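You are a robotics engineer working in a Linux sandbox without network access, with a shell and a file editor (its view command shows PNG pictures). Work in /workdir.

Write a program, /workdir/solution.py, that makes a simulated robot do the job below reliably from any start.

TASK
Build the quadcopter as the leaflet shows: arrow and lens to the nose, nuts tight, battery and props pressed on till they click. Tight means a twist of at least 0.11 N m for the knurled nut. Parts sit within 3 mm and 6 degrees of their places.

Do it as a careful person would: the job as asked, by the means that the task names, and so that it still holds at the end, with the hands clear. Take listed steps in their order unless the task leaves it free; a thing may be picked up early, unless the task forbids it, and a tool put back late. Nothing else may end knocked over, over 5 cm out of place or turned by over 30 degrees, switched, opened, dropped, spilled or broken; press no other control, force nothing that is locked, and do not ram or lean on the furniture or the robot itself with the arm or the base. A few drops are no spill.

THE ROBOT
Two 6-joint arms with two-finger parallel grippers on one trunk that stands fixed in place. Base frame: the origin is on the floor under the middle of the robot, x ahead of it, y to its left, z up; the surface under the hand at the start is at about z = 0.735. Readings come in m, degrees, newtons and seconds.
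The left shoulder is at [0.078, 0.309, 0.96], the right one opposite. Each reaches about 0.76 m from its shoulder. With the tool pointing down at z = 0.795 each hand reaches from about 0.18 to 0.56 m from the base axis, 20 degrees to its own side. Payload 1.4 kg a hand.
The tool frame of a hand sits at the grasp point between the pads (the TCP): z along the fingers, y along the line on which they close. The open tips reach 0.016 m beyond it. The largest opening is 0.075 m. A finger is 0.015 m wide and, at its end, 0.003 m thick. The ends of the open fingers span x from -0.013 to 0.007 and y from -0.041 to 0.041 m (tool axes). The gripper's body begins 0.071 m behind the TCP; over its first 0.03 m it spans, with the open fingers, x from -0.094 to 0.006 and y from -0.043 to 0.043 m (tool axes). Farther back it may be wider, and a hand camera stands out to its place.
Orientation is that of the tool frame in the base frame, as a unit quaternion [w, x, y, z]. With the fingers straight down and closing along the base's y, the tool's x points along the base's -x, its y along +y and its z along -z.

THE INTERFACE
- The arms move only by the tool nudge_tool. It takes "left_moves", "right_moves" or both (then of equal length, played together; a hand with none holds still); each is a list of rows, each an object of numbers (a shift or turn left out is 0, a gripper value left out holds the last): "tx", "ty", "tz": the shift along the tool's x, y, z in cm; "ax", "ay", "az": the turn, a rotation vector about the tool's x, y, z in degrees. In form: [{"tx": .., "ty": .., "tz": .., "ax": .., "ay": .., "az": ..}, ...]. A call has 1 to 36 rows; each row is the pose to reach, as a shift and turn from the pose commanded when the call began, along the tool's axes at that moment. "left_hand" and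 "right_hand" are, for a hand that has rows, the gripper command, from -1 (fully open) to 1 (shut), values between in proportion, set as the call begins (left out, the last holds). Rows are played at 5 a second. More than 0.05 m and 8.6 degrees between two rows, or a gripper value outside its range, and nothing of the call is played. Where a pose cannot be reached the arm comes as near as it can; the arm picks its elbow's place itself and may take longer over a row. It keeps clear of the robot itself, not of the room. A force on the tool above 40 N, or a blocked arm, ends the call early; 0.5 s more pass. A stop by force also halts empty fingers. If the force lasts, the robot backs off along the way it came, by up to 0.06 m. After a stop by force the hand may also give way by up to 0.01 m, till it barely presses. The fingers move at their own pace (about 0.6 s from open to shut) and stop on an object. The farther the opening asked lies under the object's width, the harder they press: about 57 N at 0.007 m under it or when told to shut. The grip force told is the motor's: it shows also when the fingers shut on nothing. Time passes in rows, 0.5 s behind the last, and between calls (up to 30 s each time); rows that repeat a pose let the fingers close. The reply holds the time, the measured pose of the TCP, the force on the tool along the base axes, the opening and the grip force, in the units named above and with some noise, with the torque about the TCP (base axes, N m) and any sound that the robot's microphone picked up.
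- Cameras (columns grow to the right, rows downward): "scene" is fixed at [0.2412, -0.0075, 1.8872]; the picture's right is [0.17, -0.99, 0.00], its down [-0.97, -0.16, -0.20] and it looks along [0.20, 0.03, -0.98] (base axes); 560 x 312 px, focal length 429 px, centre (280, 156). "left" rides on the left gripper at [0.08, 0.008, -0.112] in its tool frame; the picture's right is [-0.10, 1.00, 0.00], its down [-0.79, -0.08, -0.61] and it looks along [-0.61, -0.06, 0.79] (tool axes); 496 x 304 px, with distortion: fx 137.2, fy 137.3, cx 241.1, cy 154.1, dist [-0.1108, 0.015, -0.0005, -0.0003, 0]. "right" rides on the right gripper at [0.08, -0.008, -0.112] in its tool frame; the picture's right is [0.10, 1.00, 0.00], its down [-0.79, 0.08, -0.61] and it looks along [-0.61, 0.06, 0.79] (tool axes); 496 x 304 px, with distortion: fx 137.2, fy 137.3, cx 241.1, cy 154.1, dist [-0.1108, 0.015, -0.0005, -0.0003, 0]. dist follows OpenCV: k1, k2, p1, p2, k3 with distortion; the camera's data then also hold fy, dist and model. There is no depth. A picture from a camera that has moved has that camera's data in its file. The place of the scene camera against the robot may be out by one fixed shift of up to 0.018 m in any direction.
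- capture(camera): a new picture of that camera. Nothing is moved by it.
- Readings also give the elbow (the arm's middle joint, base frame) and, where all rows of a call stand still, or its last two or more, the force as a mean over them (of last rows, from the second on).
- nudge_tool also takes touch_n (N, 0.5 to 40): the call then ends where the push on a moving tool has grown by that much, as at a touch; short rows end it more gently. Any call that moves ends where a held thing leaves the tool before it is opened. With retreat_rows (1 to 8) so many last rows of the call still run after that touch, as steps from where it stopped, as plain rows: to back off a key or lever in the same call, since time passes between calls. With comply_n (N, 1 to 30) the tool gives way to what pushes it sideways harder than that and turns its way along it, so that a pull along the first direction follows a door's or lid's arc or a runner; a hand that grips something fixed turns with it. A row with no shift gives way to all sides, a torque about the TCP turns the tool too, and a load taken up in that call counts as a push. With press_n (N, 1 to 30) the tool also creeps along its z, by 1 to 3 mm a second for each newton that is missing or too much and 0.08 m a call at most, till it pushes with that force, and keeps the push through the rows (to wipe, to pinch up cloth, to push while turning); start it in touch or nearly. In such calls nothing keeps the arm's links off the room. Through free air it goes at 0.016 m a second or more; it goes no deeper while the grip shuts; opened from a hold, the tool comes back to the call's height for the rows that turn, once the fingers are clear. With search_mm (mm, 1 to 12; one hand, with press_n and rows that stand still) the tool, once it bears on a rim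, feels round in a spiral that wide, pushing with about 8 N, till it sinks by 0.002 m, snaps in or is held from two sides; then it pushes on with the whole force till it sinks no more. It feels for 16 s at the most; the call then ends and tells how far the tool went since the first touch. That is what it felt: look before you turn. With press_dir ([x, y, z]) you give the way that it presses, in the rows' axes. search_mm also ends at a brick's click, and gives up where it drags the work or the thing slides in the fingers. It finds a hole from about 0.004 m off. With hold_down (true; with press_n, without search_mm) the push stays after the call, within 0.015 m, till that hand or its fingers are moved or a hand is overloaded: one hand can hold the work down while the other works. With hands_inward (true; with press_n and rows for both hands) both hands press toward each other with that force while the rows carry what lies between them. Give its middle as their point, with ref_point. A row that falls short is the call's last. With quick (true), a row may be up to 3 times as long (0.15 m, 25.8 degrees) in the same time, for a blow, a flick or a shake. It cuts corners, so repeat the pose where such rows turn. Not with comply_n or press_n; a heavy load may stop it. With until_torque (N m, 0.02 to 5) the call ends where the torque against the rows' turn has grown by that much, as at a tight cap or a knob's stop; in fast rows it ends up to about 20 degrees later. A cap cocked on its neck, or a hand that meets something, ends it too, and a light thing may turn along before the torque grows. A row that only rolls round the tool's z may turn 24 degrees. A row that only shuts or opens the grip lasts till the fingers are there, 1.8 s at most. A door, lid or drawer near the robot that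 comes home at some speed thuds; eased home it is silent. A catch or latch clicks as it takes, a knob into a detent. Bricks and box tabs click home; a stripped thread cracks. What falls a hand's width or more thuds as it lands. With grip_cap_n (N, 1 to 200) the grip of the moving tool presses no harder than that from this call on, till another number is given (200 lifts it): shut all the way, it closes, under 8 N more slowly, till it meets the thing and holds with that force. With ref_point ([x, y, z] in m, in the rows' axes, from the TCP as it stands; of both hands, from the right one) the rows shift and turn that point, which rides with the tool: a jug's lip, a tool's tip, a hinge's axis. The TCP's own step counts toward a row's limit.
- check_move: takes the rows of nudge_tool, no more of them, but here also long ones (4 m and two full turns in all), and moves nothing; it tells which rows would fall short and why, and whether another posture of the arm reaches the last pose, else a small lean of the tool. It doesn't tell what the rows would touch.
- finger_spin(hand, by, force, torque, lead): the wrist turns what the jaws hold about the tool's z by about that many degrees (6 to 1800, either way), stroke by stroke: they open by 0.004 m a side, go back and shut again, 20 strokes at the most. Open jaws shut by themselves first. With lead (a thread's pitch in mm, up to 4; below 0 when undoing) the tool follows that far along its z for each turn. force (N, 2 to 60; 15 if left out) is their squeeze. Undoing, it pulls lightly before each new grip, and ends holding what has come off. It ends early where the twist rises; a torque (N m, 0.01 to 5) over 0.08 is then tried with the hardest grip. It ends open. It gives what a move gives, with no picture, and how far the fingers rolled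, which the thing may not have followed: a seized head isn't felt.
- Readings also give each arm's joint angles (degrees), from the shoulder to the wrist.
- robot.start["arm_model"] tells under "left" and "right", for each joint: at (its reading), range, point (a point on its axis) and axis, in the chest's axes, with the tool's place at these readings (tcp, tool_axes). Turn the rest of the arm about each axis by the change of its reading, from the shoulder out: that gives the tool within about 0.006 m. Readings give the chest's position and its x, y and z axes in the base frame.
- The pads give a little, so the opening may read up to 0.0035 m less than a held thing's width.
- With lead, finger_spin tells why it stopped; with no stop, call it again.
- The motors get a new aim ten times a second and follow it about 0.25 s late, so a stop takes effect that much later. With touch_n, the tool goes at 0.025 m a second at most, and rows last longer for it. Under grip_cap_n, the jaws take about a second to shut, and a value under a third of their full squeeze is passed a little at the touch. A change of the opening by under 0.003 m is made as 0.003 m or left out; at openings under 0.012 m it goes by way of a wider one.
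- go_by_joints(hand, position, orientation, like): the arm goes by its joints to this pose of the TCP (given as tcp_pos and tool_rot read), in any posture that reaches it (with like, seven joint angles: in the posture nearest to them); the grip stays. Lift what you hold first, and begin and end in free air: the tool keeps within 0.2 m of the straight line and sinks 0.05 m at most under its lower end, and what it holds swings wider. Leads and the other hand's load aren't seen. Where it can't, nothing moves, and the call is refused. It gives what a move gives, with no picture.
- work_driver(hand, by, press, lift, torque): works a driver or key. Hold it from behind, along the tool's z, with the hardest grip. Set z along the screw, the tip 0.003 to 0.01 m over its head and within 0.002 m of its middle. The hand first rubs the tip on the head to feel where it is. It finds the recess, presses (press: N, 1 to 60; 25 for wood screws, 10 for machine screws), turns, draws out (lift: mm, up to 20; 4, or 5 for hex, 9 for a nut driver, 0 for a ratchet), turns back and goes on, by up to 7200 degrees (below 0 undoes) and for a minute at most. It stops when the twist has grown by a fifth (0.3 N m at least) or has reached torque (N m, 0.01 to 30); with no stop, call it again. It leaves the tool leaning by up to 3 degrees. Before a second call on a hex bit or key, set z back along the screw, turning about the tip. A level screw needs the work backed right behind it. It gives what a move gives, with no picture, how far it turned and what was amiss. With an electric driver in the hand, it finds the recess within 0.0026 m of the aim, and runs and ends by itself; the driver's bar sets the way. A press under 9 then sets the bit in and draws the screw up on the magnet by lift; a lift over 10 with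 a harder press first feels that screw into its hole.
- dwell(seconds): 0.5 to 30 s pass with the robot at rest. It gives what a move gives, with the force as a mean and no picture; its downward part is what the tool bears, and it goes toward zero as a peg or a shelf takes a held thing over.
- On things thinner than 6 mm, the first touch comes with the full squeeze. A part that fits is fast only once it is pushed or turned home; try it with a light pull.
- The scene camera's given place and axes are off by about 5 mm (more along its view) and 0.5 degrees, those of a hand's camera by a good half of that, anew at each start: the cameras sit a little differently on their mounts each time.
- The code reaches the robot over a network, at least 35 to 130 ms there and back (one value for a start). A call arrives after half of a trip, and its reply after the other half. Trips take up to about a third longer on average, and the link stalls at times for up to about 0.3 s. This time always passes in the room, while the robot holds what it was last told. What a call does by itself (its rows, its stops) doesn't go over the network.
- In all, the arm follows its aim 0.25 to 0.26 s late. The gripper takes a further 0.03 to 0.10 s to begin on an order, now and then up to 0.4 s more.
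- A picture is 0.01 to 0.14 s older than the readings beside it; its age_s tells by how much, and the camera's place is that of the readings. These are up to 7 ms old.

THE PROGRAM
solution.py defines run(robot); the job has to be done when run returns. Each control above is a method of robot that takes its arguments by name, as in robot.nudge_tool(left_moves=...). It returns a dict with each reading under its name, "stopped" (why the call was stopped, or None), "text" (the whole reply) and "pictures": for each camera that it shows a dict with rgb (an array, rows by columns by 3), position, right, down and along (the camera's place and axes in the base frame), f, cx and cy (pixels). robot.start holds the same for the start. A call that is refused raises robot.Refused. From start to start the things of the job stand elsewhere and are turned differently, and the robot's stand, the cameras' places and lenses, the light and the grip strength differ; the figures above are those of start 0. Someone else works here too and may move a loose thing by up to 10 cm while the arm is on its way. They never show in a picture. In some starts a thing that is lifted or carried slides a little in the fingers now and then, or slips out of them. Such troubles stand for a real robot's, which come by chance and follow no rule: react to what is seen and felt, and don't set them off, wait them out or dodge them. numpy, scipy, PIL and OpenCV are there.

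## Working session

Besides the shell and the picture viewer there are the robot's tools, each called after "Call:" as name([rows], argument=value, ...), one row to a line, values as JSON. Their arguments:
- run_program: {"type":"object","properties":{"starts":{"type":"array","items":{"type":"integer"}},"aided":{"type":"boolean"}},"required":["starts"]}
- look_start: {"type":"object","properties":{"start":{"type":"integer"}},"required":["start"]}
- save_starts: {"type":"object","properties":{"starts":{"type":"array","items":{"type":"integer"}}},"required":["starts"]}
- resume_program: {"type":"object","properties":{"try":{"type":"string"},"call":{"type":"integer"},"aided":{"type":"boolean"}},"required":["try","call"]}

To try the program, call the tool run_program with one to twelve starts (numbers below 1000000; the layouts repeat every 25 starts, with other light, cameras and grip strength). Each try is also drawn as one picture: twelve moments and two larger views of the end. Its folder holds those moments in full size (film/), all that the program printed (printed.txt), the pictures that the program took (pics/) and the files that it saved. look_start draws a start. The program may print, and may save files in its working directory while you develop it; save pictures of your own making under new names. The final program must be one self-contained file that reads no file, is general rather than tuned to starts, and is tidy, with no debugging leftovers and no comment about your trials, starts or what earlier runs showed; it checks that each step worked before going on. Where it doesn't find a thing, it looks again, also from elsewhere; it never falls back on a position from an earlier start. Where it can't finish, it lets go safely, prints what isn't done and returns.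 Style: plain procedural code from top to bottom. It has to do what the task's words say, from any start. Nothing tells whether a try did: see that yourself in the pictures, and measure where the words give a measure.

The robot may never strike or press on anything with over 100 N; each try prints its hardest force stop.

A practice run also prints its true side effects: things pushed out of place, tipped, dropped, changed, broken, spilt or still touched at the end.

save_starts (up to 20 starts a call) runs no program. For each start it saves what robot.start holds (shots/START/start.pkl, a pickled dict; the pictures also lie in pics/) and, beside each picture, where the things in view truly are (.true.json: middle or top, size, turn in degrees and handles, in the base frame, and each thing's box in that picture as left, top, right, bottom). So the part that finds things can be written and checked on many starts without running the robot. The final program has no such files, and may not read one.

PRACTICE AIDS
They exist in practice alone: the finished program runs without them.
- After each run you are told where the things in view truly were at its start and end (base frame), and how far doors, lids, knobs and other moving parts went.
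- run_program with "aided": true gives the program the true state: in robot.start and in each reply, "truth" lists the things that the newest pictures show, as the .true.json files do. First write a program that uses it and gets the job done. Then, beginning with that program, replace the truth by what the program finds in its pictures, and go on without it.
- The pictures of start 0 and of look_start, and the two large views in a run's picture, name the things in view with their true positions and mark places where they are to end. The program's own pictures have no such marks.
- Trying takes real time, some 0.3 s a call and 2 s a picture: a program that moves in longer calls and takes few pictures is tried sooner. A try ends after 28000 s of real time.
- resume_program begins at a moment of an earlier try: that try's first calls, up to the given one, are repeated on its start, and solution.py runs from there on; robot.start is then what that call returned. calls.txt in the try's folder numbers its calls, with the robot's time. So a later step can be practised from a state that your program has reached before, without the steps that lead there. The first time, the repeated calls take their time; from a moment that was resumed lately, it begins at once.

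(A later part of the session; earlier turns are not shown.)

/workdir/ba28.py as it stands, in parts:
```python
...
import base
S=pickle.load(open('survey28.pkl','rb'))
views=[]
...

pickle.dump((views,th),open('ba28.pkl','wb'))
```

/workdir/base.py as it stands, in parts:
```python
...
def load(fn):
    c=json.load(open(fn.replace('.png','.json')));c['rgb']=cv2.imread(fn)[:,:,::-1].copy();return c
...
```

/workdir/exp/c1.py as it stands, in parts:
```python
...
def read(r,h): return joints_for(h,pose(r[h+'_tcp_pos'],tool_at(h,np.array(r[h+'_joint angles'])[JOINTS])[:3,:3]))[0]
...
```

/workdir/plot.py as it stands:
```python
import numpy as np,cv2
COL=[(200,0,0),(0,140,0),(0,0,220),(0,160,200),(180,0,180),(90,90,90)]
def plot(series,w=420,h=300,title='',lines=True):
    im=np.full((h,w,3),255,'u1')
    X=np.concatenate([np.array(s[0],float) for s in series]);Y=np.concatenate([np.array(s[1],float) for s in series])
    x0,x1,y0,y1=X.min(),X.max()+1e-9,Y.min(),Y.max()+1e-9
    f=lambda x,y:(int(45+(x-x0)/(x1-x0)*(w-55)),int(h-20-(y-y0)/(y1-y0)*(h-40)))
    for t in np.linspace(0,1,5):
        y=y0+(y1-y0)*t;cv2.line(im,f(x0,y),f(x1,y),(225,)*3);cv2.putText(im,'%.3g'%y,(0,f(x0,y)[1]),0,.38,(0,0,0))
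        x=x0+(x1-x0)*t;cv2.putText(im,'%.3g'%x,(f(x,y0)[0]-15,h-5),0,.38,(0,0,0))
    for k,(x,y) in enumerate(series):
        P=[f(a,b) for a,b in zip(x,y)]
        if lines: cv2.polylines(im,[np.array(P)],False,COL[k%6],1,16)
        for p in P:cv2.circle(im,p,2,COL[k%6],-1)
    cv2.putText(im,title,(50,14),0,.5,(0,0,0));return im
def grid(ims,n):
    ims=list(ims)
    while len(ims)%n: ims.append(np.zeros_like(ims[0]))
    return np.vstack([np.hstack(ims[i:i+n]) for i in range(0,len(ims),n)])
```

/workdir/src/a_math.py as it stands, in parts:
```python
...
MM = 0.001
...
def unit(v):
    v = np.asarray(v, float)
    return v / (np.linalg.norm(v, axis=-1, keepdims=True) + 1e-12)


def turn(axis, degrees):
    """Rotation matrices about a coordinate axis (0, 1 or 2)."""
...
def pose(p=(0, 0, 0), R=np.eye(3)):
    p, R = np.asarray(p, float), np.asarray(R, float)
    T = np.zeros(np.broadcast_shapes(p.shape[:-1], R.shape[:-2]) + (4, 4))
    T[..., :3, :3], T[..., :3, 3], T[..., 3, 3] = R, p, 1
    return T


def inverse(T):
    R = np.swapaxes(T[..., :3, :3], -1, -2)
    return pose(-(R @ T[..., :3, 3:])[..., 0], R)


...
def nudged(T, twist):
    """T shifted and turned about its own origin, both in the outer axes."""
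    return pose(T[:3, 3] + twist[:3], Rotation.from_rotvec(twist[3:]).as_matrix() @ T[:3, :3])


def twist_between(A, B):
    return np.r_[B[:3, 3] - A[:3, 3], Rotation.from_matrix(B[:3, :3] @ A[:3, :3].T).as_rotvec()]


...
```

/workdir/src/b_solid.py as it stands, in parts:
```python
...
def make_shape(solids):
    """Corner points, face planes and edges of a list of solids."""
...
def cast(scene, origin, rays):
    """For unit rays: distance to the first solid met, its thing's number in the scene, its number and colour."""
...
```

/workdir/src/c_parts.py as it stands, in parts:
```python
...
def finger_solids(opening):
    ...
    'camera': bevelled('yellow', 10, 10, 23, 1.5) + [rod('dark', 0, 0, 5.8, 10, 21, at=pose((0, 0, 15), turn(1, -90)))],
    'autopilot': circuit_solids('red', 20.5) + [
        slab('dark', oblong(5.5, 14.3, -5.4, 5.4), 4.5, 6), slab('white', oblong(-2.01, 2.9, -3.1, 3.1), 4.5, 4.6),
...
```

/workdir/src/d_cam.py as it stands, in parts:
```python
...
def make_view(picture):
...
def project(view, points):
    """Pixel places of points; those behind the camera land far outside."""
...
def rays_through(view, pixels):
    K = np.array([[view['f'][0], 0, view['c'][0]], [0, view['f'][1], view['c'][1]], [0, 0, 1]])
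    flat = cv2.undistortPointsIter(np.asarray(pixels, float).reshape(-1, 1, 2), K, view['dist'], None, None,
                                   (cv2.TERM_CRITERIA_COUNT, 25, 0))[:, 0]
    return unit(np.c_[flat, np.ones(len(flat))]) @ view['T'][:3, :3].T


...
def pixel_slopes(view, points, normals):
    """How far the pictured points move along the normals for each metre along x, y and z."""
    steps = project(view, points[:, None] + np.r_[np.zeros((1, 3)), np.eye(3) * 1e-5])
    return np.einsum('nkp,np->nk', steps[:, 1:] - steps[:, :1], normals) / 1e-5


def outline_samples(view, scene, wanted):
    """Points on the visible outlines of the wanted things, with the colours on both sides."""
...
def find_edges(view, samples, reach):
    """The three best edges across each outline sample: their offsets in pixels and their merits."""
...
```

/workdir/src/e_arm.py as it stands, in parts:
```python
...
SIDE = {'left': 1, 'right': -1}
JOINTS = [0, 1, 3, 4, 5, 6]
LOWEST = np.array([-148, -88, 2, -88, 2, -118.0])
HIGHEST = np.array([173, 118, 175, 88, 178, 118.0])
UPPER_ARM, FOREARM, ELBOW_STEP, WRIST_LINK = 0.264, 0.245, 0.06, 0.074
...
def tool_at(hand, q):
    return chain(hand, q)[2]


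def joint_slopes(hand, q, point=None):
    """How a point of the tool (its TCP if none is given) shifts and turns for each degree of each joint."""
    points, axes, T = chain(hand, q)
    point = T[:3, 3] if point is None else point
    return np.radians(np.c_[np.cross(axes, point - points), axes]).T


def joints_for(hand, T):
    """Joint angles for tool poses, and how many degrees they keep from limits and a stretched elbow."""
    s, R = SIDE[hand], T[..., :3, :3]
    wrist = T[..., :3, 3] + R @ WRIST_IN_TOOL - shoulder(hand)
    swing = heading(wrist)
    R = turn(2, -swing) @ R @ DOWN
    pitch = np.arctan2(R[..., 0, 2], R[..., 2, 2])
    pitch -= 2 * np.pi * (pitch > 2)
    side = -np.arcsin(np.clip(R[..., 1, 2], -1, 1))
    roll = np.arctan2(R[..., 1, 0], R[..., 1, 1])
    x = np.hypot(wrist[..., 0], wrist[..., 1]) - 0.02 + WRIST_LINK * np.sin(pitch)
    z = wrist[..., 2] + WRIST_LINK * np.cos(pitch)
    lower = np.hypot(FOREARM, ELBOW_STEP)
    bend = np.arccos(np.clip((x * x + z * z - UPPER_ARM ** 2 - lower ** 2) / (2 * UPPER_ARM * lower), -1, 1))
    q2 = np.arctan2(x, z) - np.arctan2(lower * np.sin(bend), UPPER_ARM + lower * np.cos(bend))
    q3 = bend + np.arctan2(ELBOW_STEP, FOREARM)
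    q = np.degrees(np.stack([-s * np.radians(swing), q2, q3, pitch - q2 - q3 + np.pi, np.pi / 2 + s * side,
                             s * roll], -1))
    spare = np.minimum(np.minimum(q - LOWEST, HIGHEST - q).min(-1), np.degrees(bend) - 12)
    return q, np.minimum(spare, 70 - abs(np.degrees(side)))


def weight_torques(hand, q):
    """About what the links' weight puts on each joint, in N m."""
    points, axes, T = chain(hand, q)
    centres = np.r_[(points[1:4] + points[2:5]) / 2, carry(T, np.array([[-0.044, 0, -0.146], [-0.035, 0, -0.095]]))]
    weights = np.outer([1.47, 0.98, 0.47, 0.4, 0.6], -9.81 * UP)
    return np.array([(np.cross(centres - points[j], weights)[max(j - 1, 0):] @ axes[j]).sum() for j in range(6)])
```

```bash
cd /workdir && python3 - <<'EOF'
s=open('src/e_arm.py').read()
s=s.replace("LOWEST = np.array([-148, -88, 2, -88, 2, -118.0])\nHIGHEST = np.array([173, 118, 175, 88, 178, 118.0])","LOWEST = np.array([-100, -60, 29, -85, 18, -116.0])\nHIGHEST = np.array([100, 114, 160, 85, 162, 116.0])")
s=s.replace('''"""Joint angles for tool poses, and how many degrees they keep from limits and a stretched elbow."""''','''"""Joint angles for tool poses; one out of reach gets a stretched elbow."""''')
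a=s.index("    q = np.degrees(np.stack([-s");b=s.index("def weight_torques")
s=s[:a]+'''    q4 = pitch - q2 - q3 + np.pi
    return np.degrees(np.stack([-s * np.radians(swing), q2, q3, q4, np.pi / 2 + s * side, s * roll], -1))


def spare(q):
    """The degrees that joint angles keep from their useful limits."""
    return np.minimum(q - LOWEST, HIGHEST - q).min(-1)


'''+s[b:]
open('src/e_arm.py','w').write(s)
EOF
cat > src/f_belief.py <<'EOF'
# ---------------------------------------------------------------- what is believed, and how surely

# One Kalman filter holds the robot's place against the board, each arm's reading errors and every part's pose.
KIT = {'frame': 1, 'arm': 4, 'clamp': 1, 'driver': 1, 'camera': 1, 'autopilot': 1, 'deck': 1, 'nut': 4, 'battery': 1,
       'green prop': 2, 'orange prop': 2}
OFFSET, DRIFT, SAG, MOUNT, SWELL, PER_ARM = 0, 6, 12, 18, 24, 25
UNKNOWNS = 6 + 2 * PER_ARM + 6 * sum(KIT.values())
DRIFT_SPREAD = np.array([.2, .2, .2, .3, .3, .3])
WORLD, ARMS, THINGS = {}, {}, {}


def spreads(mm, degrees):
    return np.r_[np.broadcast_to(mm, 3) * MM, np.radians(np.broadcast_to(degrees, 3))]


def begin_belief(start):
    """Sets up the filter; the board is first taken to lie straight ahead."""
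    WORLD.update(stand=pose((-0.53, 0, -0.747)), board=np.eye(4), reading=start, views=[])
    first = [spreads((100, 100, 3), (.3, .3, 1.5))]
    for i, hand in enumerate(SIDE):
        ARMS[hand] = {'slot': 6 + PER_ARM * i, 'errors': np.zeros(PER_ARM), 'q': read_angles(hand, start),
                      'opening': start[hand + '_opening']}
        given = inverse(tool_at(hand, ARMS[hand]['q'])) @ make_view(start['pictures'][hand])['T']
        ARMS[hand].update(given_mount=given, mount=given)
        first += [[1.5, 1.5, 1.5, 2, 2.5, 4], DRIFT_SPREAD, [0, .15, .15, .6, .6, 1], spreads(3, .5), [.25]]
    THINGS.clear()
    for kind, count in KIT.items():
        for i in range(count):
            THINGS[kind if count == 1 else f'{kind} {i + 1}'] = {
                'kind': kind, 'slot': 6 + 2 * PER_ARM + 6 * len(THINGS), 'T': np.eye(4), 'hand': None,
                'known': False, 'placed': False}
    WORLD['spread'] = np.diag(np.concatenate(first + [np.zeros(6 * len(THINGS))]) ** 2)


def read_angles(hand, reading):
    turned = tool_at(hand, np.array(reading[hand + '_joint angles'])[JOINTS])[:3, :3]
    return joints_for(hand, pose(reading[hand + '_tcp_pos'], turned))


def angle_errors(hand, q):
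    e = ARMS[hand]['errors']
    return e[OFFSET:DRIFT] + e[DRIFT:SAG] + e[SAG:MOUNT] * weight_torques(hand, q)


def tool_pose(hand, q=None):
    """Where the tool truly is in the board's frame when the joints read q."""
    q = ARMS[hand]['q'] if q is None else np.asarray(q)
    return WORLD['stand'] @ tool_at(hand, q + angle_errors(hand, q.reshape(-1, 6).mean(0)))


def readings_for(hand, T):
    """What the joints read when the tool truly is at T; for a stack of poses, roughly."""
    q = joints_for(hand, inverse(WORLD['stand']) @ T)
    if q.ndim > 1:
        return q - angle_errors(hand, np.array([0, 55, 80, 20, 90, 0.0]))
    return q - angle_errors(hand, q - angle_errors(hand, q))


def place_of(name):
    thing = THINGS[name]
    return tool_pose(thing['hand']) @ thing['T'] if thing['hand'] else thing['T']


def lever(origin, point):
    L = np.eye(6)
    L[:3, 3:] = np.cross(np.eye(3), point - origin).T
    return L


def both(R):
    return np.kron(np.eye(2), R)


def tool_slopes(hand, point):
    """How a point that rides with the tool shifts and turns with each unknown."""
    stand, q, slot = WORLD['stand'], ARMS[hand]['q'], ARMS[hand]['slot']
    J = both(stand[:3, :3]) @ joint_slopes(hand, q + angle_errors(hand, q), (point - stand[:3, 3]) @ stand[:3, :3])
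    A = np.zeros((6, UNKNOWNS))
    A[:, :6] = lever(np.zeros(3), point)
    A[:, slot:slot + MOUNT] = np.c_[J, J, J * weight_torques(hand, q)]
    return A


def camera_slopes(hand, point):
    tool, slot = tool_pose(hand), ARMS[hand]['slot'] + MOUNT
    A = tool_slopes(hand, point)
    A[:, slot:slot + 6] = lever((tool @ ARMS[hand]['mount'])[:3, 3], point) @ both(tool[:3, :3])
    return A


def thing_slopes(name):
    hand, slot = THINGS[name]['hand'], THINGS[name]['slot']
    A = tool_slopes(hand, place_of(name)[:3, 3]) if hand else np.zeros((6, UNKNOWNS))
    A[:, slot:slot + 6] = both(tool_pose(hand)[:3, :3]) if hand else np.eye(6)
    return A


def correct(step):
    WORLD['stand'] = nudged(np.eye(4), step[:6]) @ WORLD['stand']
    for arm in ARMS.values():
        own = step[arm['slot']:arm['slot'] + PER_ARM]
        arm['errors'] = arm['errors'] + own
        arm['mount'] = nudged(arm['mount'], own[MOUNT:SWELL])
    for thing in THINGS.values():
        thing['T'] = nudged(thing['T'], step[thing['slot']:thing['slot'] + 6])


def learn(A, surprise, spread):
    """Takes in that A times the unknowns' errors is the surprise, give or take the spread."""
    P = WORLD['spread']
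    gain = np.linalg.solve(A @ P @ A.T + np.diag(np.square(spread)), A @ P).T
    P = P - gain @ A @ P
    WORLD['spread'] = (P + P.T) / 2
    correct(gain @ surprise)


def loosen(slot, spread):
    i = slot + np.arange(len(spread))
    WORLD['spread'][i, i] += np.square(spread)


def put(name, T, spread):
    """Forgets all about a thing's pose and takes it to be T in the board's frame."""
    thing, P = THINGS[name], WORLD['spread']
    thing.update(T=T, hand=None, known=True)
    P[thing['slot']:thing['slot'] + 6] = P[:, thing['slot']:thing['slot'] + 6] = 0
    loosen(thing['slot'], spread)


def hand_over(name, hand):
    """From now on the thing rides with that hand, or with none."""
    thing, T, A = THINGS[name], place_of(name), thing_slopes(name)
    if hand:
        tool = tool_pose(hand)
        T, A = inverse(tool) @ T, both(tool[:3, :3].T) @ (A - tool_slopes(hand, T[:3, 3]))
    F = np.eye(UNKNOWNS)
    F[thing['slot']:thing['slot'] + 6] = A
    WORLD['spread'] = F @ WORLD['spread'] @ F.T
    thing.update(T=T, hand=hand)


def note_motion(hand, q):
    """Play in the gears makes the readings' errors wander as the joints turn."""
    arm = ARMS[hand]
    travel = abs(q - arm['q'])
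    keep = np.exp(-(travel + 0.15 * travel.sum()) / 25)
    i = arm['slot'] + DRIFT + np.arange(6)
    WORLD['spread'][i] *= keep[:, None]
    WORLD['spread'][:, i] *= keep
    loosen(i[0], DRIFT_SPREAD * np.sqrt(1 - keep ** 2))
    arm['errors'][DRIFT:SAG] *= keep
    arm['q'] = q


def note_reading(reading):
    WORLD['reading'] = reading
    for hand, arm in ARMS.items():
        note_motion(hand, read_angles(hand, reading))
        arm['opening'] = reading[hand + '_opening']
EOF
cat > src/g_see.py <<'EOF'
# ---------------------------------------------------------------- fitting the shapes to the pictures

def scene_now(hand=None):
    """The shapes and poses of all that is known, by name; a hand's fingers and its load if one is given."""
    scene = {name: (SHAPES[name], WORLD['board']) for name in ('board', 'table')}
    scene.update({name: (SHAPES[thing['kind']], place_of(name)) for name, thing in THINGS.items()
                  if thing['known'] and thing['hand'] in (None, hand)})
    if hand:
        scene['fingers'] = make_shape(finger_solids(ARMS[hand]['opening'])), tool_pose(hand)
    return scene


def camera_pose(hand):
    return tool_pose(hand) @ ARMS[hand]['mount']


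def coarse_pixels(view, step=6):
    rows, columns = view['image'].shape[:2]
    return np.mgrid[step // 2:columns:step, step // 2:rows:step].reshape(2, -1).T


def balance(view, scene):
    """Scales the picture's colours so that the lit board is white."""
    pixels = coarse_pixels(view)
    colour = cast(list(scene.values()), view['T'][:3, 3], rays_through(view, pixels))[3]
    seen = view['image'][pixels[:, 1], pixels[:, 0]][colour == COLOUR_ID['mat']]
    seen = seen[np.ptp(seen, axis=1) < 0.25 * seen.mean(1)]
    if len(seen) > 30:
        level = seen.mean(1)
        low, high = np.percentile(level, [50, 90])
        view['image'] /= np.median(seen[(level >= low) & (level <= high)], axis=0)


def nearest_edges(offsets, merits, shift, scale):
    """For each outline sample moved by the shift: the way to its likeliest edge and that edge's weight."""
    miss = offsets - shift[..., None]
    weight = merits / (1 + (miss / scale) ** 2) ** 2
    best = weight.argmax(-1)[..., None]
    return np.take_along_axis(miss, best, -1)[..., 0], np.take_along_axis(weight, best, -1)[..., 0]


def best_start(B, offsets, merits, reach):
    """Tries several starting guesses z, for which the samples move by B z, and gives the best outcome."""
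    some = slice(None, None, 1 + len(B) // 250)
    B, offsets, merits = B[some], offsets[some], merits[some]
    ways = np.linalg.svd(B, full_matrices=False)[2][:6]
    B = B @ ways.T
    z = np.random.default_rng(0).normal(size=(32, len(ways))) * np.linspace(0, 1.6, 32)[:, None]
    for scale in np.geomspace(max(reach / 4, 1), 0.8, 7):
        miss, weight = nearest_edges(offsets, merits, z @ B.T, scale)
        weight = weight / scale ** 2
        H = (B.T * weight[:, None]) @ B + np.eye(len(ways))
        z = z + np.linalg.solve(H, ((weight * miss) @ B - z)[..., None])[..., 0]
    worth = nearest_edges(offsets, merits, z @ B.T, 1.2)[1].sum(1) - 0.7 * (z * z).sum(1)
    return z[worth.argmax()] @ ways


def fit_outlines(view, scene, names, S, swell):
    """Finds the twists of the named shapes (and the change in how far bright areas swell) that suit the picture.

    S is their spread beforehand. Gives the twists, the information on them, and for each shape the
    number of outline samples in view and the share of them that found an edge.
    """
    values, vectors = np.linalg.eigh(S)
    L = vectors * np.sqrt(np.maximum(values, 0))
    z, unsure, wanted = np.zeros(len(S)), np.eye(len(S)), [list(scene).index(name) for name in names]
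    for attempt in range(4):
        y, moved = L @ z, list(scene.values())
        for i, k in enumerate(wanted):
            moved[k] = moved[k][0], nudged(moved[k][1], y[6 * i:6 * i + 6])
        samples = outline_samples(view, moved, wanted)
        if samples is None:
            return None
        G, J = pixel_slopes(view, samples['world'], samples['normal']), np.zeros((len(samples['world']), len(S)))
        for i, k in enumerate(wanted):
            own = samples['thing'] == k
            J[own, 6 * i:6 * i + 6] = np.c_[G[own], np.cross(samples['world'][own] - moved[k][1][:3, 3], G[own])]
        J[:, -1] = np.clip((PALETTE[samples['inside']] - PALETTE[samples['outside']]).mean(1) / 0.4, -1, 1)
        B = J @ L
        reach = int(np.clip(2.5 + 3 * np.percentile(np.sqrt(((B @ unsure) * B).sum(1)), 80), 2, 16 if not attempt else 6))
        offsets, merits = find_edges(view, samples, reach)
        offsets, weighted = offsets - J[:, -1:] * (swell + y[-1]), merits * samples['weight'][:, None]
        step = best_start(B, offsets, weighted, reach) if not attempt and reach > 2 else np.zeros(len(S))
        for scale in (1.5, 1.0, 0.7, 0.7):
            miss, weight = nearest_edges(offsets, weighted, B @ step, scale)
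            unsure = np.linalg.inv((B.T * weight) @ B / 0.6 ** 2 + np.eye(len(S)))
            step += unsure @ (B.T @ (weight * miss) / 0.6 ** 2 - z - step)
        z += step
        if attempt and np.percentile(abs(B @ step), 90) < 0.5:
            break
    found = (np.minimum(merits / 0.3, 1) * (abs(offsets - (B @ step)[:, None]) < 1)).max(1) * samples['weight']
    counts = np.array([samples['weight'][samples['thing'] == k].sum() for k in wanted])
    shares = np.array([found[samples['thing'] == k].sum() for k in wanted]) / (counts + 1e-9)
    return L @ z, (J.T * weight) @ J / 0.6 ** 2, counts, shares, z @ z


def take_in(hand, view, names, least_share=0.0):
    """Corrects the belief by the outlines of the named things, unless too few of them are found.

    Gives the number of outline samples in view and the share of them that was found.
    """
    scene, arm = scene_now(hand), ARMS[hand]
    view['T'] = camera_pose(hand)
    rows = []
    for name in names:
        origin = scene[name][1][:3, 3]
        own = thing_slopes(name) if name in THINGS else tool_slopes(hand, origin) if name == 'fingers' else 0
        rows.append(own - camera_slopes(hand, origin))
    A, P = np.concatenate(rows + [np.eye(UNKNOWNS)[[arm['slot'] + SWELL]]]), WORLD['spread']
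    slack = [spreads(.3, .08) if name == 'board' else spreads(.4, .3) if name == 'fingers' else spreads(.12, .25)
             for name in names]
    S = A @ P @ A.T + np.diag(np.concatenate(slack + [[.1]]) ** 2)
    fit = fit_outlines(view, scene, names, S, arm['errors'][SWELL])
    if fit is None:
        return 0, 0
    y, H, counts, shares, _ = fit
    count, share = counts.sum(), counts @ shares / counts.sum()
    if share >= least_share and count > 6:
        P = P - P @ A.T @ np.linalg.solve(np.eye(len(S)) + H @ S, H) @ A @ P
        correct(WORLD['spread'] @ A.T @ np.linalg.solve(S, y))
        WORLD['spread'] = (P + P.T) / 2
        view['T'] = camera_pose(hand)
    return count, share


def digest(hand, picture):
    """Lets one picture of a hand's camera correct the belief; gives the picture as a view."""
    view = make_view(picture)
    note_motion(hand, joints_for(hand, view['T'] @ inverse(ARMS[hand]['given_mount'])))
    view.update(T=camera_pose(hand), hand=hand, fits={})
    balance(view, scene_now(hand))
    eye = view['T'][:3, 3]
    near = sorted((np.linalg.norm(place_of(name)[:3, 3] - eye), name) for name, thing in THINGS.items()
                  if thing['known'] and thing['hand'] in (None, hand))
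    fixed = ['board'] + [name for far, name in near if THINGS[name]['placed'] and far < 0.4]
    view['fits']['fingers'] = take_in(hand, view, ['fingers'], 0.5)
    view['fits']['board'] = take_in(hand, view, fixed, 0.4)
    for far, name in near:
        if far < 0.33 and name not in fixed:
            view['fits'][name] = take_in(hand, view, [name], 0.5)
    view['scene'] = scene_now(hand)
    return view
EOF
cat > dev.py <<'EOF'
import pickle,json,time,sys,os,glob
for f in sorted(glob.glob('/workdir/src/*.py')): exec(compile(open(f).read(),f,'exec'))
from plot import grid,plot
np.set_printoptions(precision=2,suppress=True,linewidth=200)
def show(fn,im): cv2.imwrite(fn,np.ascontiguousarray(im[:,:,::-1]))
def zoom(view,P,size,n=480,pts=(),g=.6):
    P=np.array(P,float);C=view['T'][:3,3];a=unit(P-C);r=unit(np.cross(a,[1e-3,0,1]));d=np.cross(a,r);s=size/n
    u,v=np.meshgrid(np.arange(n)-n/2,np.arange(n)-n/2)
    uv=project(view,P+u[...,None]*r*s+v[...,None]*d*s).astype('f4')
    im=(255*np.clip(cv2.remap(view['image'],uv[...,0],uv[...,1],cv2.INTER_CUBIC)*.7,0,1)**g).astype('u1')
    for px,col in pts:
        if not len(px): continue
        R=rays_through(view,px);R=R[R@a>.1];X=R*(np.linalg.norm(P-C)/(R@a))[:,None]
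        for x,y in zip(X@r/s+n/2,X@d/s+n/2):
            if 0<x<n and 0<y<n: cv2.circle(im,(int(x*8),int(y*8)),7,col,-1,16,3)
    return im
def outline(view,scene=None):
    sc=list((scene or view['scene']).values());s=outline_samples(view,sc,[i for i in range(len(sc)) if i!=1])
    return s['pixel'] if s else np.zeros((0,2))
def over(view,P=None,size=.12,n=480,scene=None,text=''):
    px=outline(view,scene)
    if P is not None: im=zoom(view,P,size,n,[(px,(255,0,0))])
    else:
        k=n/304;im=cv2.resize((255*np.clip(view['image']*.7,0,1)**.6).astype('u1'),None,fx=k,fy=k,interpolation=cv2.INTER_CUBIC)
        for x,y in (px+.5)*k-.5: cv2.circle(im,(int(x*8),int(y*8)),6,(255,0,0),-1,16,3)
    cv2.putText(im,str(text),(4,16),0,.5,(255,255,0),1);return im
TW=np.array([1e3]*3+[57.3]*3)
EOF
cat > t.py <<'EOF'
from dev import *
import base
start=pickle.load(open('shots/28/start.pkl','rb'));begin_belief(start)
views,th=pickle.load(open('ba28.pkl','rb'));S=pickle.load(open('survey28.pkl','rb'))
F=pose([.575,.08,.747]);WORLD['stand']=inverse(F);WORLD['spread'][[0,1],[0,1]]=.005**2
put('frame',np.eye(4),spreads((.4,.4,.1),(.1,.1,.4)));THINGS['frame']['placed']=True
M=dict(a1='arm 1',a2='arm 2',a3='arm 3',clamp='clamp',blue='driver',red='autopilot',cam='camera',deck='deck',batt='battery',n1='nut 1',n2='nut 2',n3='nut 3',n4='nut 4',o1='orange prop 1',o2='orange prop 2',g1='green prop 1')
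rs=np.random.RandomState(0);ims=[]
for i,e in enumerate(S):
    if i==26:
        for k,n in M.items(): put(n,nudged(inverse(F)@th[k]['T'],rs.randn(6)*spreads((2,2,0),(0,0,3))),spreads((3,3,.5),(2,2,4)))
    t=time.time();note_reading(e['r']);v=digest(e['h'],e['pic'])
    print(i,e['h'],'%.2f'%(time.time()-t),(twist_between(inverse(F)@views[i-26]['T'],v['T'])*TW).round(1) if i>=26 else '',' '.join('%s:%d/%.2f'%(k[:3]+k[-1],c,s) for k,(c,s) in v['fits'].items() if c>6))
    if i in(0,1,14,30): ims.append(over(v))
for k,n in M.items(): print(n,twist_between(inverse(F)@th[k]['T'],place_of(n))*TW)
for h in SIDE: print(ARMS[h]['errors'])
show('v/a.png',grid(ims,2))
EOF
python3 t.py
```

```text
0 right 0.12  fins:66/0.99 boad:335/0.85
1 right 0.17  fins:66/0.99 boad:365/0.85
2 right 0.19  fins:65/0.98 boad:342/0.87
3 right 0.13  fins:65/0.98 boad:338/0.88
4 right 0.10  fins:65/1.00 boad:355/0.87
5 right 0.10  fins:65/0.98 boad:373/0.85
6 right 0.10  fins:65/1.00 boad:362/0.85
7 right 0.10  fins:65/0.93 boad:359/0.85
8 right 0.10  fins:65/0.91 boad:355/0.89
9 right 0.10  fins:65/0.91 boad:354/0.88
10 right 0.10  fins:65/0.93 boad:354/0.87
11 right 0.09  fins:65/0.99 boad:357/0.85
12 right 0.09  fins:65/1.00 boad:361/0.86
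13 left 0.14  fins:60/1.00 boad:562/0.67
14 left 0.11  fins:61/1.00 boad:739/0.83
15 left 0.12  fins:65/1.00 boad:722/0.83
16 left 0.12  fins:65/0.96 boad:706/0.85
17 left 0.11  fins:61/1.00 boad:721/0.83
18 left 0.11  fins:56/1.00 boad:736/0.85
19 left 0.11  fins:54/0.97 boad:712/0.85
20 left 0.18  fins:48/0.95 boad:745/0.85
21 left 0.11  fins:44/1.00 boad:713/0.83
22 left 0.11  fins:46/1.00 boad:716/0.82
23 left 0.12  fins:50/0.94 boad:748/0.83
24 left 0.11  fins:55/0.98 boad:718/0.83
25 left 0.12  fins:57/0.99 boad:693/0.82
26 left 0.20 [-0.1 -1.4 -0.5  0.1 -0.2  0.1] fins:35/0.98 boad:521/0.85 autt:96/0.86
27 left 0.24 [ 0.  -1.3  0.1  0.  -0.   0.1] fins:15/0.92 boad:660/0.85 autt:131/0.78
28 left 0.20 [ 0.1 -1.   0.   0.  -0.   0.1] boad:650/0.85 autt:35/0.83 deck:114/0.59
29 left 0.31 [-0.2 -0.4 -0.4 -0.2 -0.1  0.1] fins:8/1.00 boad:828/0.79 nut3:25/0.62 deck:125/0.54 nut2:19/0.90
30 left 0.49 [ 0.3 -0.3 -0.2 -0.2  0.  -0.1] fins:22/0.76 boad:618/0.77 nut3:32/0.62 deck:107/0.41 nut2:23/0.95
31 left 0.40 [ 0.4 -1.   0.3  0.   0.1  0.2] fins:35/1.00 boad:644/0.76 drir:42/0.91
32 left 0.22 [ 0.2 -1.1 -0.2  0.  -0.1  0.1] boad:715/0.79 nut3:40/0.93 deck:157/0.72 autt:67/0.63
33 left 0.24 [ 0.2 -0.5 -0.4 -0.1 -0.  -0. ] fins:19/1.00 boad:602/0.79 nut4:30/1.00 nut3:28/0.96 deck:142/0.50 nut2:16/0.86
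34 left 0.39 [-0.7 -0.6 -0.1 -0.  -0.1  0.1] boad:494/0.72 clap:198/0.94 drir:152/0.75 nut4:27/0.87 arm1:89/0.86 autt:77/0.62 cama:27/0.64
35 left 0.38 [-1.1 -0.5 -0.1 -0.  -0.1  0.3] boad:522/0.77 clap:195/0.93 drir:113/0.64 autt:108/0.75 nut4:14/0.48
36 left 0.30 [-0.3 -0.6 -0.1  0.1 -0.1  0.2] fins:70/0.98 boad:262/0.83 arm1:190/0.85 cama:54/0.81 autt:142/0.81 arm3:16/0.20
37 left 0.29 [-0.9 -0.9  0.2  0.1 -0.1  0.3] boad:229/0.57 arm1:163/0.85 cama:63/0.87 autt:132/0.67
38 left 0.22 [ 0.6 -1.2 -0.2  0.1  0.2  0.2] boad:102/0.78 arm1:120/0.92 cama:61/0.56 arm2:66/0.88 arm3:73/0.74
39 left 0.29 [-0.8  0.5  0.1 -0.  -0.   0.2] fins:20/0.95 boad:191/0.82 cama:88/0.73 arm1:156/0.64 autt:86/0.62 clap:130/0.73 drir:68/0.51
40 left 0.21 [-0.  -0.4 -0.3  0.1 -0.1  0.1] boad:129/0.92 autt:229/0.91 cama:30/0.71
41 left 0.24 [-0.2 -0.6  0.   0.  -0.   0.1] fins:17/1.00 boad:592/0.78 drir:224/0.88 clap:173/0.85 arm1:54/0.86 autt:81/0.75
42 left 0.23 [ 0.1  0.9 -0.  -0.1  0.  -0.1] fins:7/1.00 boad:255/0.61 cama:107/0.75 autt:129/0.57
43 left 0.45 [-0.   0.4 -0.3 -0.1 -0.1  0.1] boad:180/0.85 cama:109/0.93 arm1:153/0.69 autt:79/0.51 clap:95/0.64
44 right 0.47 [ 0.3 -0.2 -0.1 -0.   0.   0. ] fins:32/1.00 boad:317/0.95 deck:180/0.81 nut3:44/1.00
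45 right 0.42 [ 0.3 -0.4  0.   0.   0.1 -0. ] boad:517/0.93 deck:356/0.70 nut3:34/0.98 baty:67/0.63
46 right 0.49 [-0.1 -0.7 -0.3  0.1 -0.  -0. ] fins:20/0.99 boad:411/0.92 deck:366/0.78 nut2:25/1.00 nut3:19/0.87
47 right 0.47 [ 0.4 -0.3  0.1  0.   0.1  0. ] boad:479/0.79 nut3:53/0.91 deck:342/0.69 baty:76/0.84
48 right 0.51 [ 0.5 -0.7  0.1  0.   0.1  0.1] fins:21/1.00 boad:577/0.89 deck:247/0.71 nut3:38/1.00 nut4:25/0.93
49 right 0.34 [ 0.1 -0.6 -0.1  0.1  0.   0.1] boad:194/0.97 deck:351/0.71 baty:55/0.98 ora2:56/0.82 gre1:59/0.74
50 right 0.17 [-0.4 -0.5 -0.6 -0.1 -0.3  0.3] fins:32/1.00 boad:106/1.00 baty:101/0.99
51 right 0.25 [ 0.3 -0.2 -0.5  0.1 -0.1  0.1] boad:274/0.86 ora2:44/0.98 baty:111/0.60 deck:182/0.68 nut2:20/0.97
52 right 0.19 [ 0.2 -0.4 -0.1 -0.   0.   0. ] boad:197/0.71 baty:112/0.91 deck:135/0.68
53 right 0.23 [ 0.5  0.5 -0.  -0.   0.  -0.1] boad:144/0.84 gre1:224/0.74 ora2:150/0.75 baty:67/0.99 deck:159/0.84 nut3:28/0.89
54 right 0.25 [ 0.5  0.5 -0.3 -0.  -0.1 -0. ] boad:181/0.76 ora1:187/0.76 nut1:40/0.98 gre1:114/0.86 nut2:32/0.96 ora2:84/0.75 baty:38/0.96 deck:103/0.82
55 right 0.21 [ 0.8  0.3 -0.7 -0.2  0.  -0.1] boad:116/0.99 ora1:83/0.88 gre1:140/0.85 ora2:120/0.82 nut1:28/0.93 baty:31/0.71
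56 right 0.32 [ 0.4 -0.4 -0.8  0.1 -0.1  0. ] boad:86/0.88 nut1:79/0.64 gre1:108/0.80 ora2:102/0.85 baty:51/1.00
arm 1 [-0.1906  0.1443 -0.39    0.1192 -0.3011  0.1579]
arm 2 [-1.7345 -1.1158  0.2476 -0.0328 -0.6782  0.7627]
arm 3 [-2.1915 -0.0725  0.0565 -0.0468  1.0977  0.312 ]
clamp [-0.4237 -0.4676 -0.0368 -0.0103  0.0364  0.1605]
driver [-0.1351 -0.5331 -0.0138 -0.1378 -0.2309 -0.0342]
autopilot [ 0.092  -0.148  -0.0543  0.2029 -0.1968  0.2622]
camera [-0.0105  0.7637 -0.1657  0.8856 -0.2739 -0.3896]
deck [ 0.1657 -0.4173 -0.2372 -0.0201 -0.0442 -0.1078]
battery [ 0.3097 -0.3835 -0.0958  0.0712 -0.3039  0.3064]
nut 1 [ 0.2361 -0.1989  0.2373  0.8784  0.4366 -4.0628]
nut 2 [-0.2627 -0.5741  0.0001  0.3979  0.1022 -2.3535]
nut 3 [ 0.0525 -0.4849  0.2146  0.7269  0.1558  1.5021]
nut 4 [ 0.1268 -0.4606 -0.148   0.0965 -0.0743 -0.6652]
orange prop 1 [ 0.52    0.2288 -0.3099  0.1567 -0.2285  0.4457]
orange prop 2 [ 0.1241 -0.1383 -0.2397 -0.4039 -0.4194  0.2504]
green prop 1 [ 0.1888 -0.0823 -0.1411 -0.0111 -0.0812  0.0671]
[-1.0804 -0.803   0.5738  0.1698 -1.5587  8.0073  0.0303  0.0012 -0.0016 -0.0031 -0.0036  0.0013  0.      0.0692  0.0157  0.2895  0.6157  0.1847 -0.0027  0.0002  0.0019 -0.0005 -0.0036 -0.005
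  0.0606]
[ 0.9443 -0.1131 -0.1462 -0.4896  2.0998  0.0719  0.2252  0.0774 -0.0301  0.0541  0.1253  0.0742  0.      0.0526 -0.0101  0.1228  0.1863  0.0337  0.0019 -0.     -0.0042 -0.0025 -0.0028 -0.0124
  0.0452]
```

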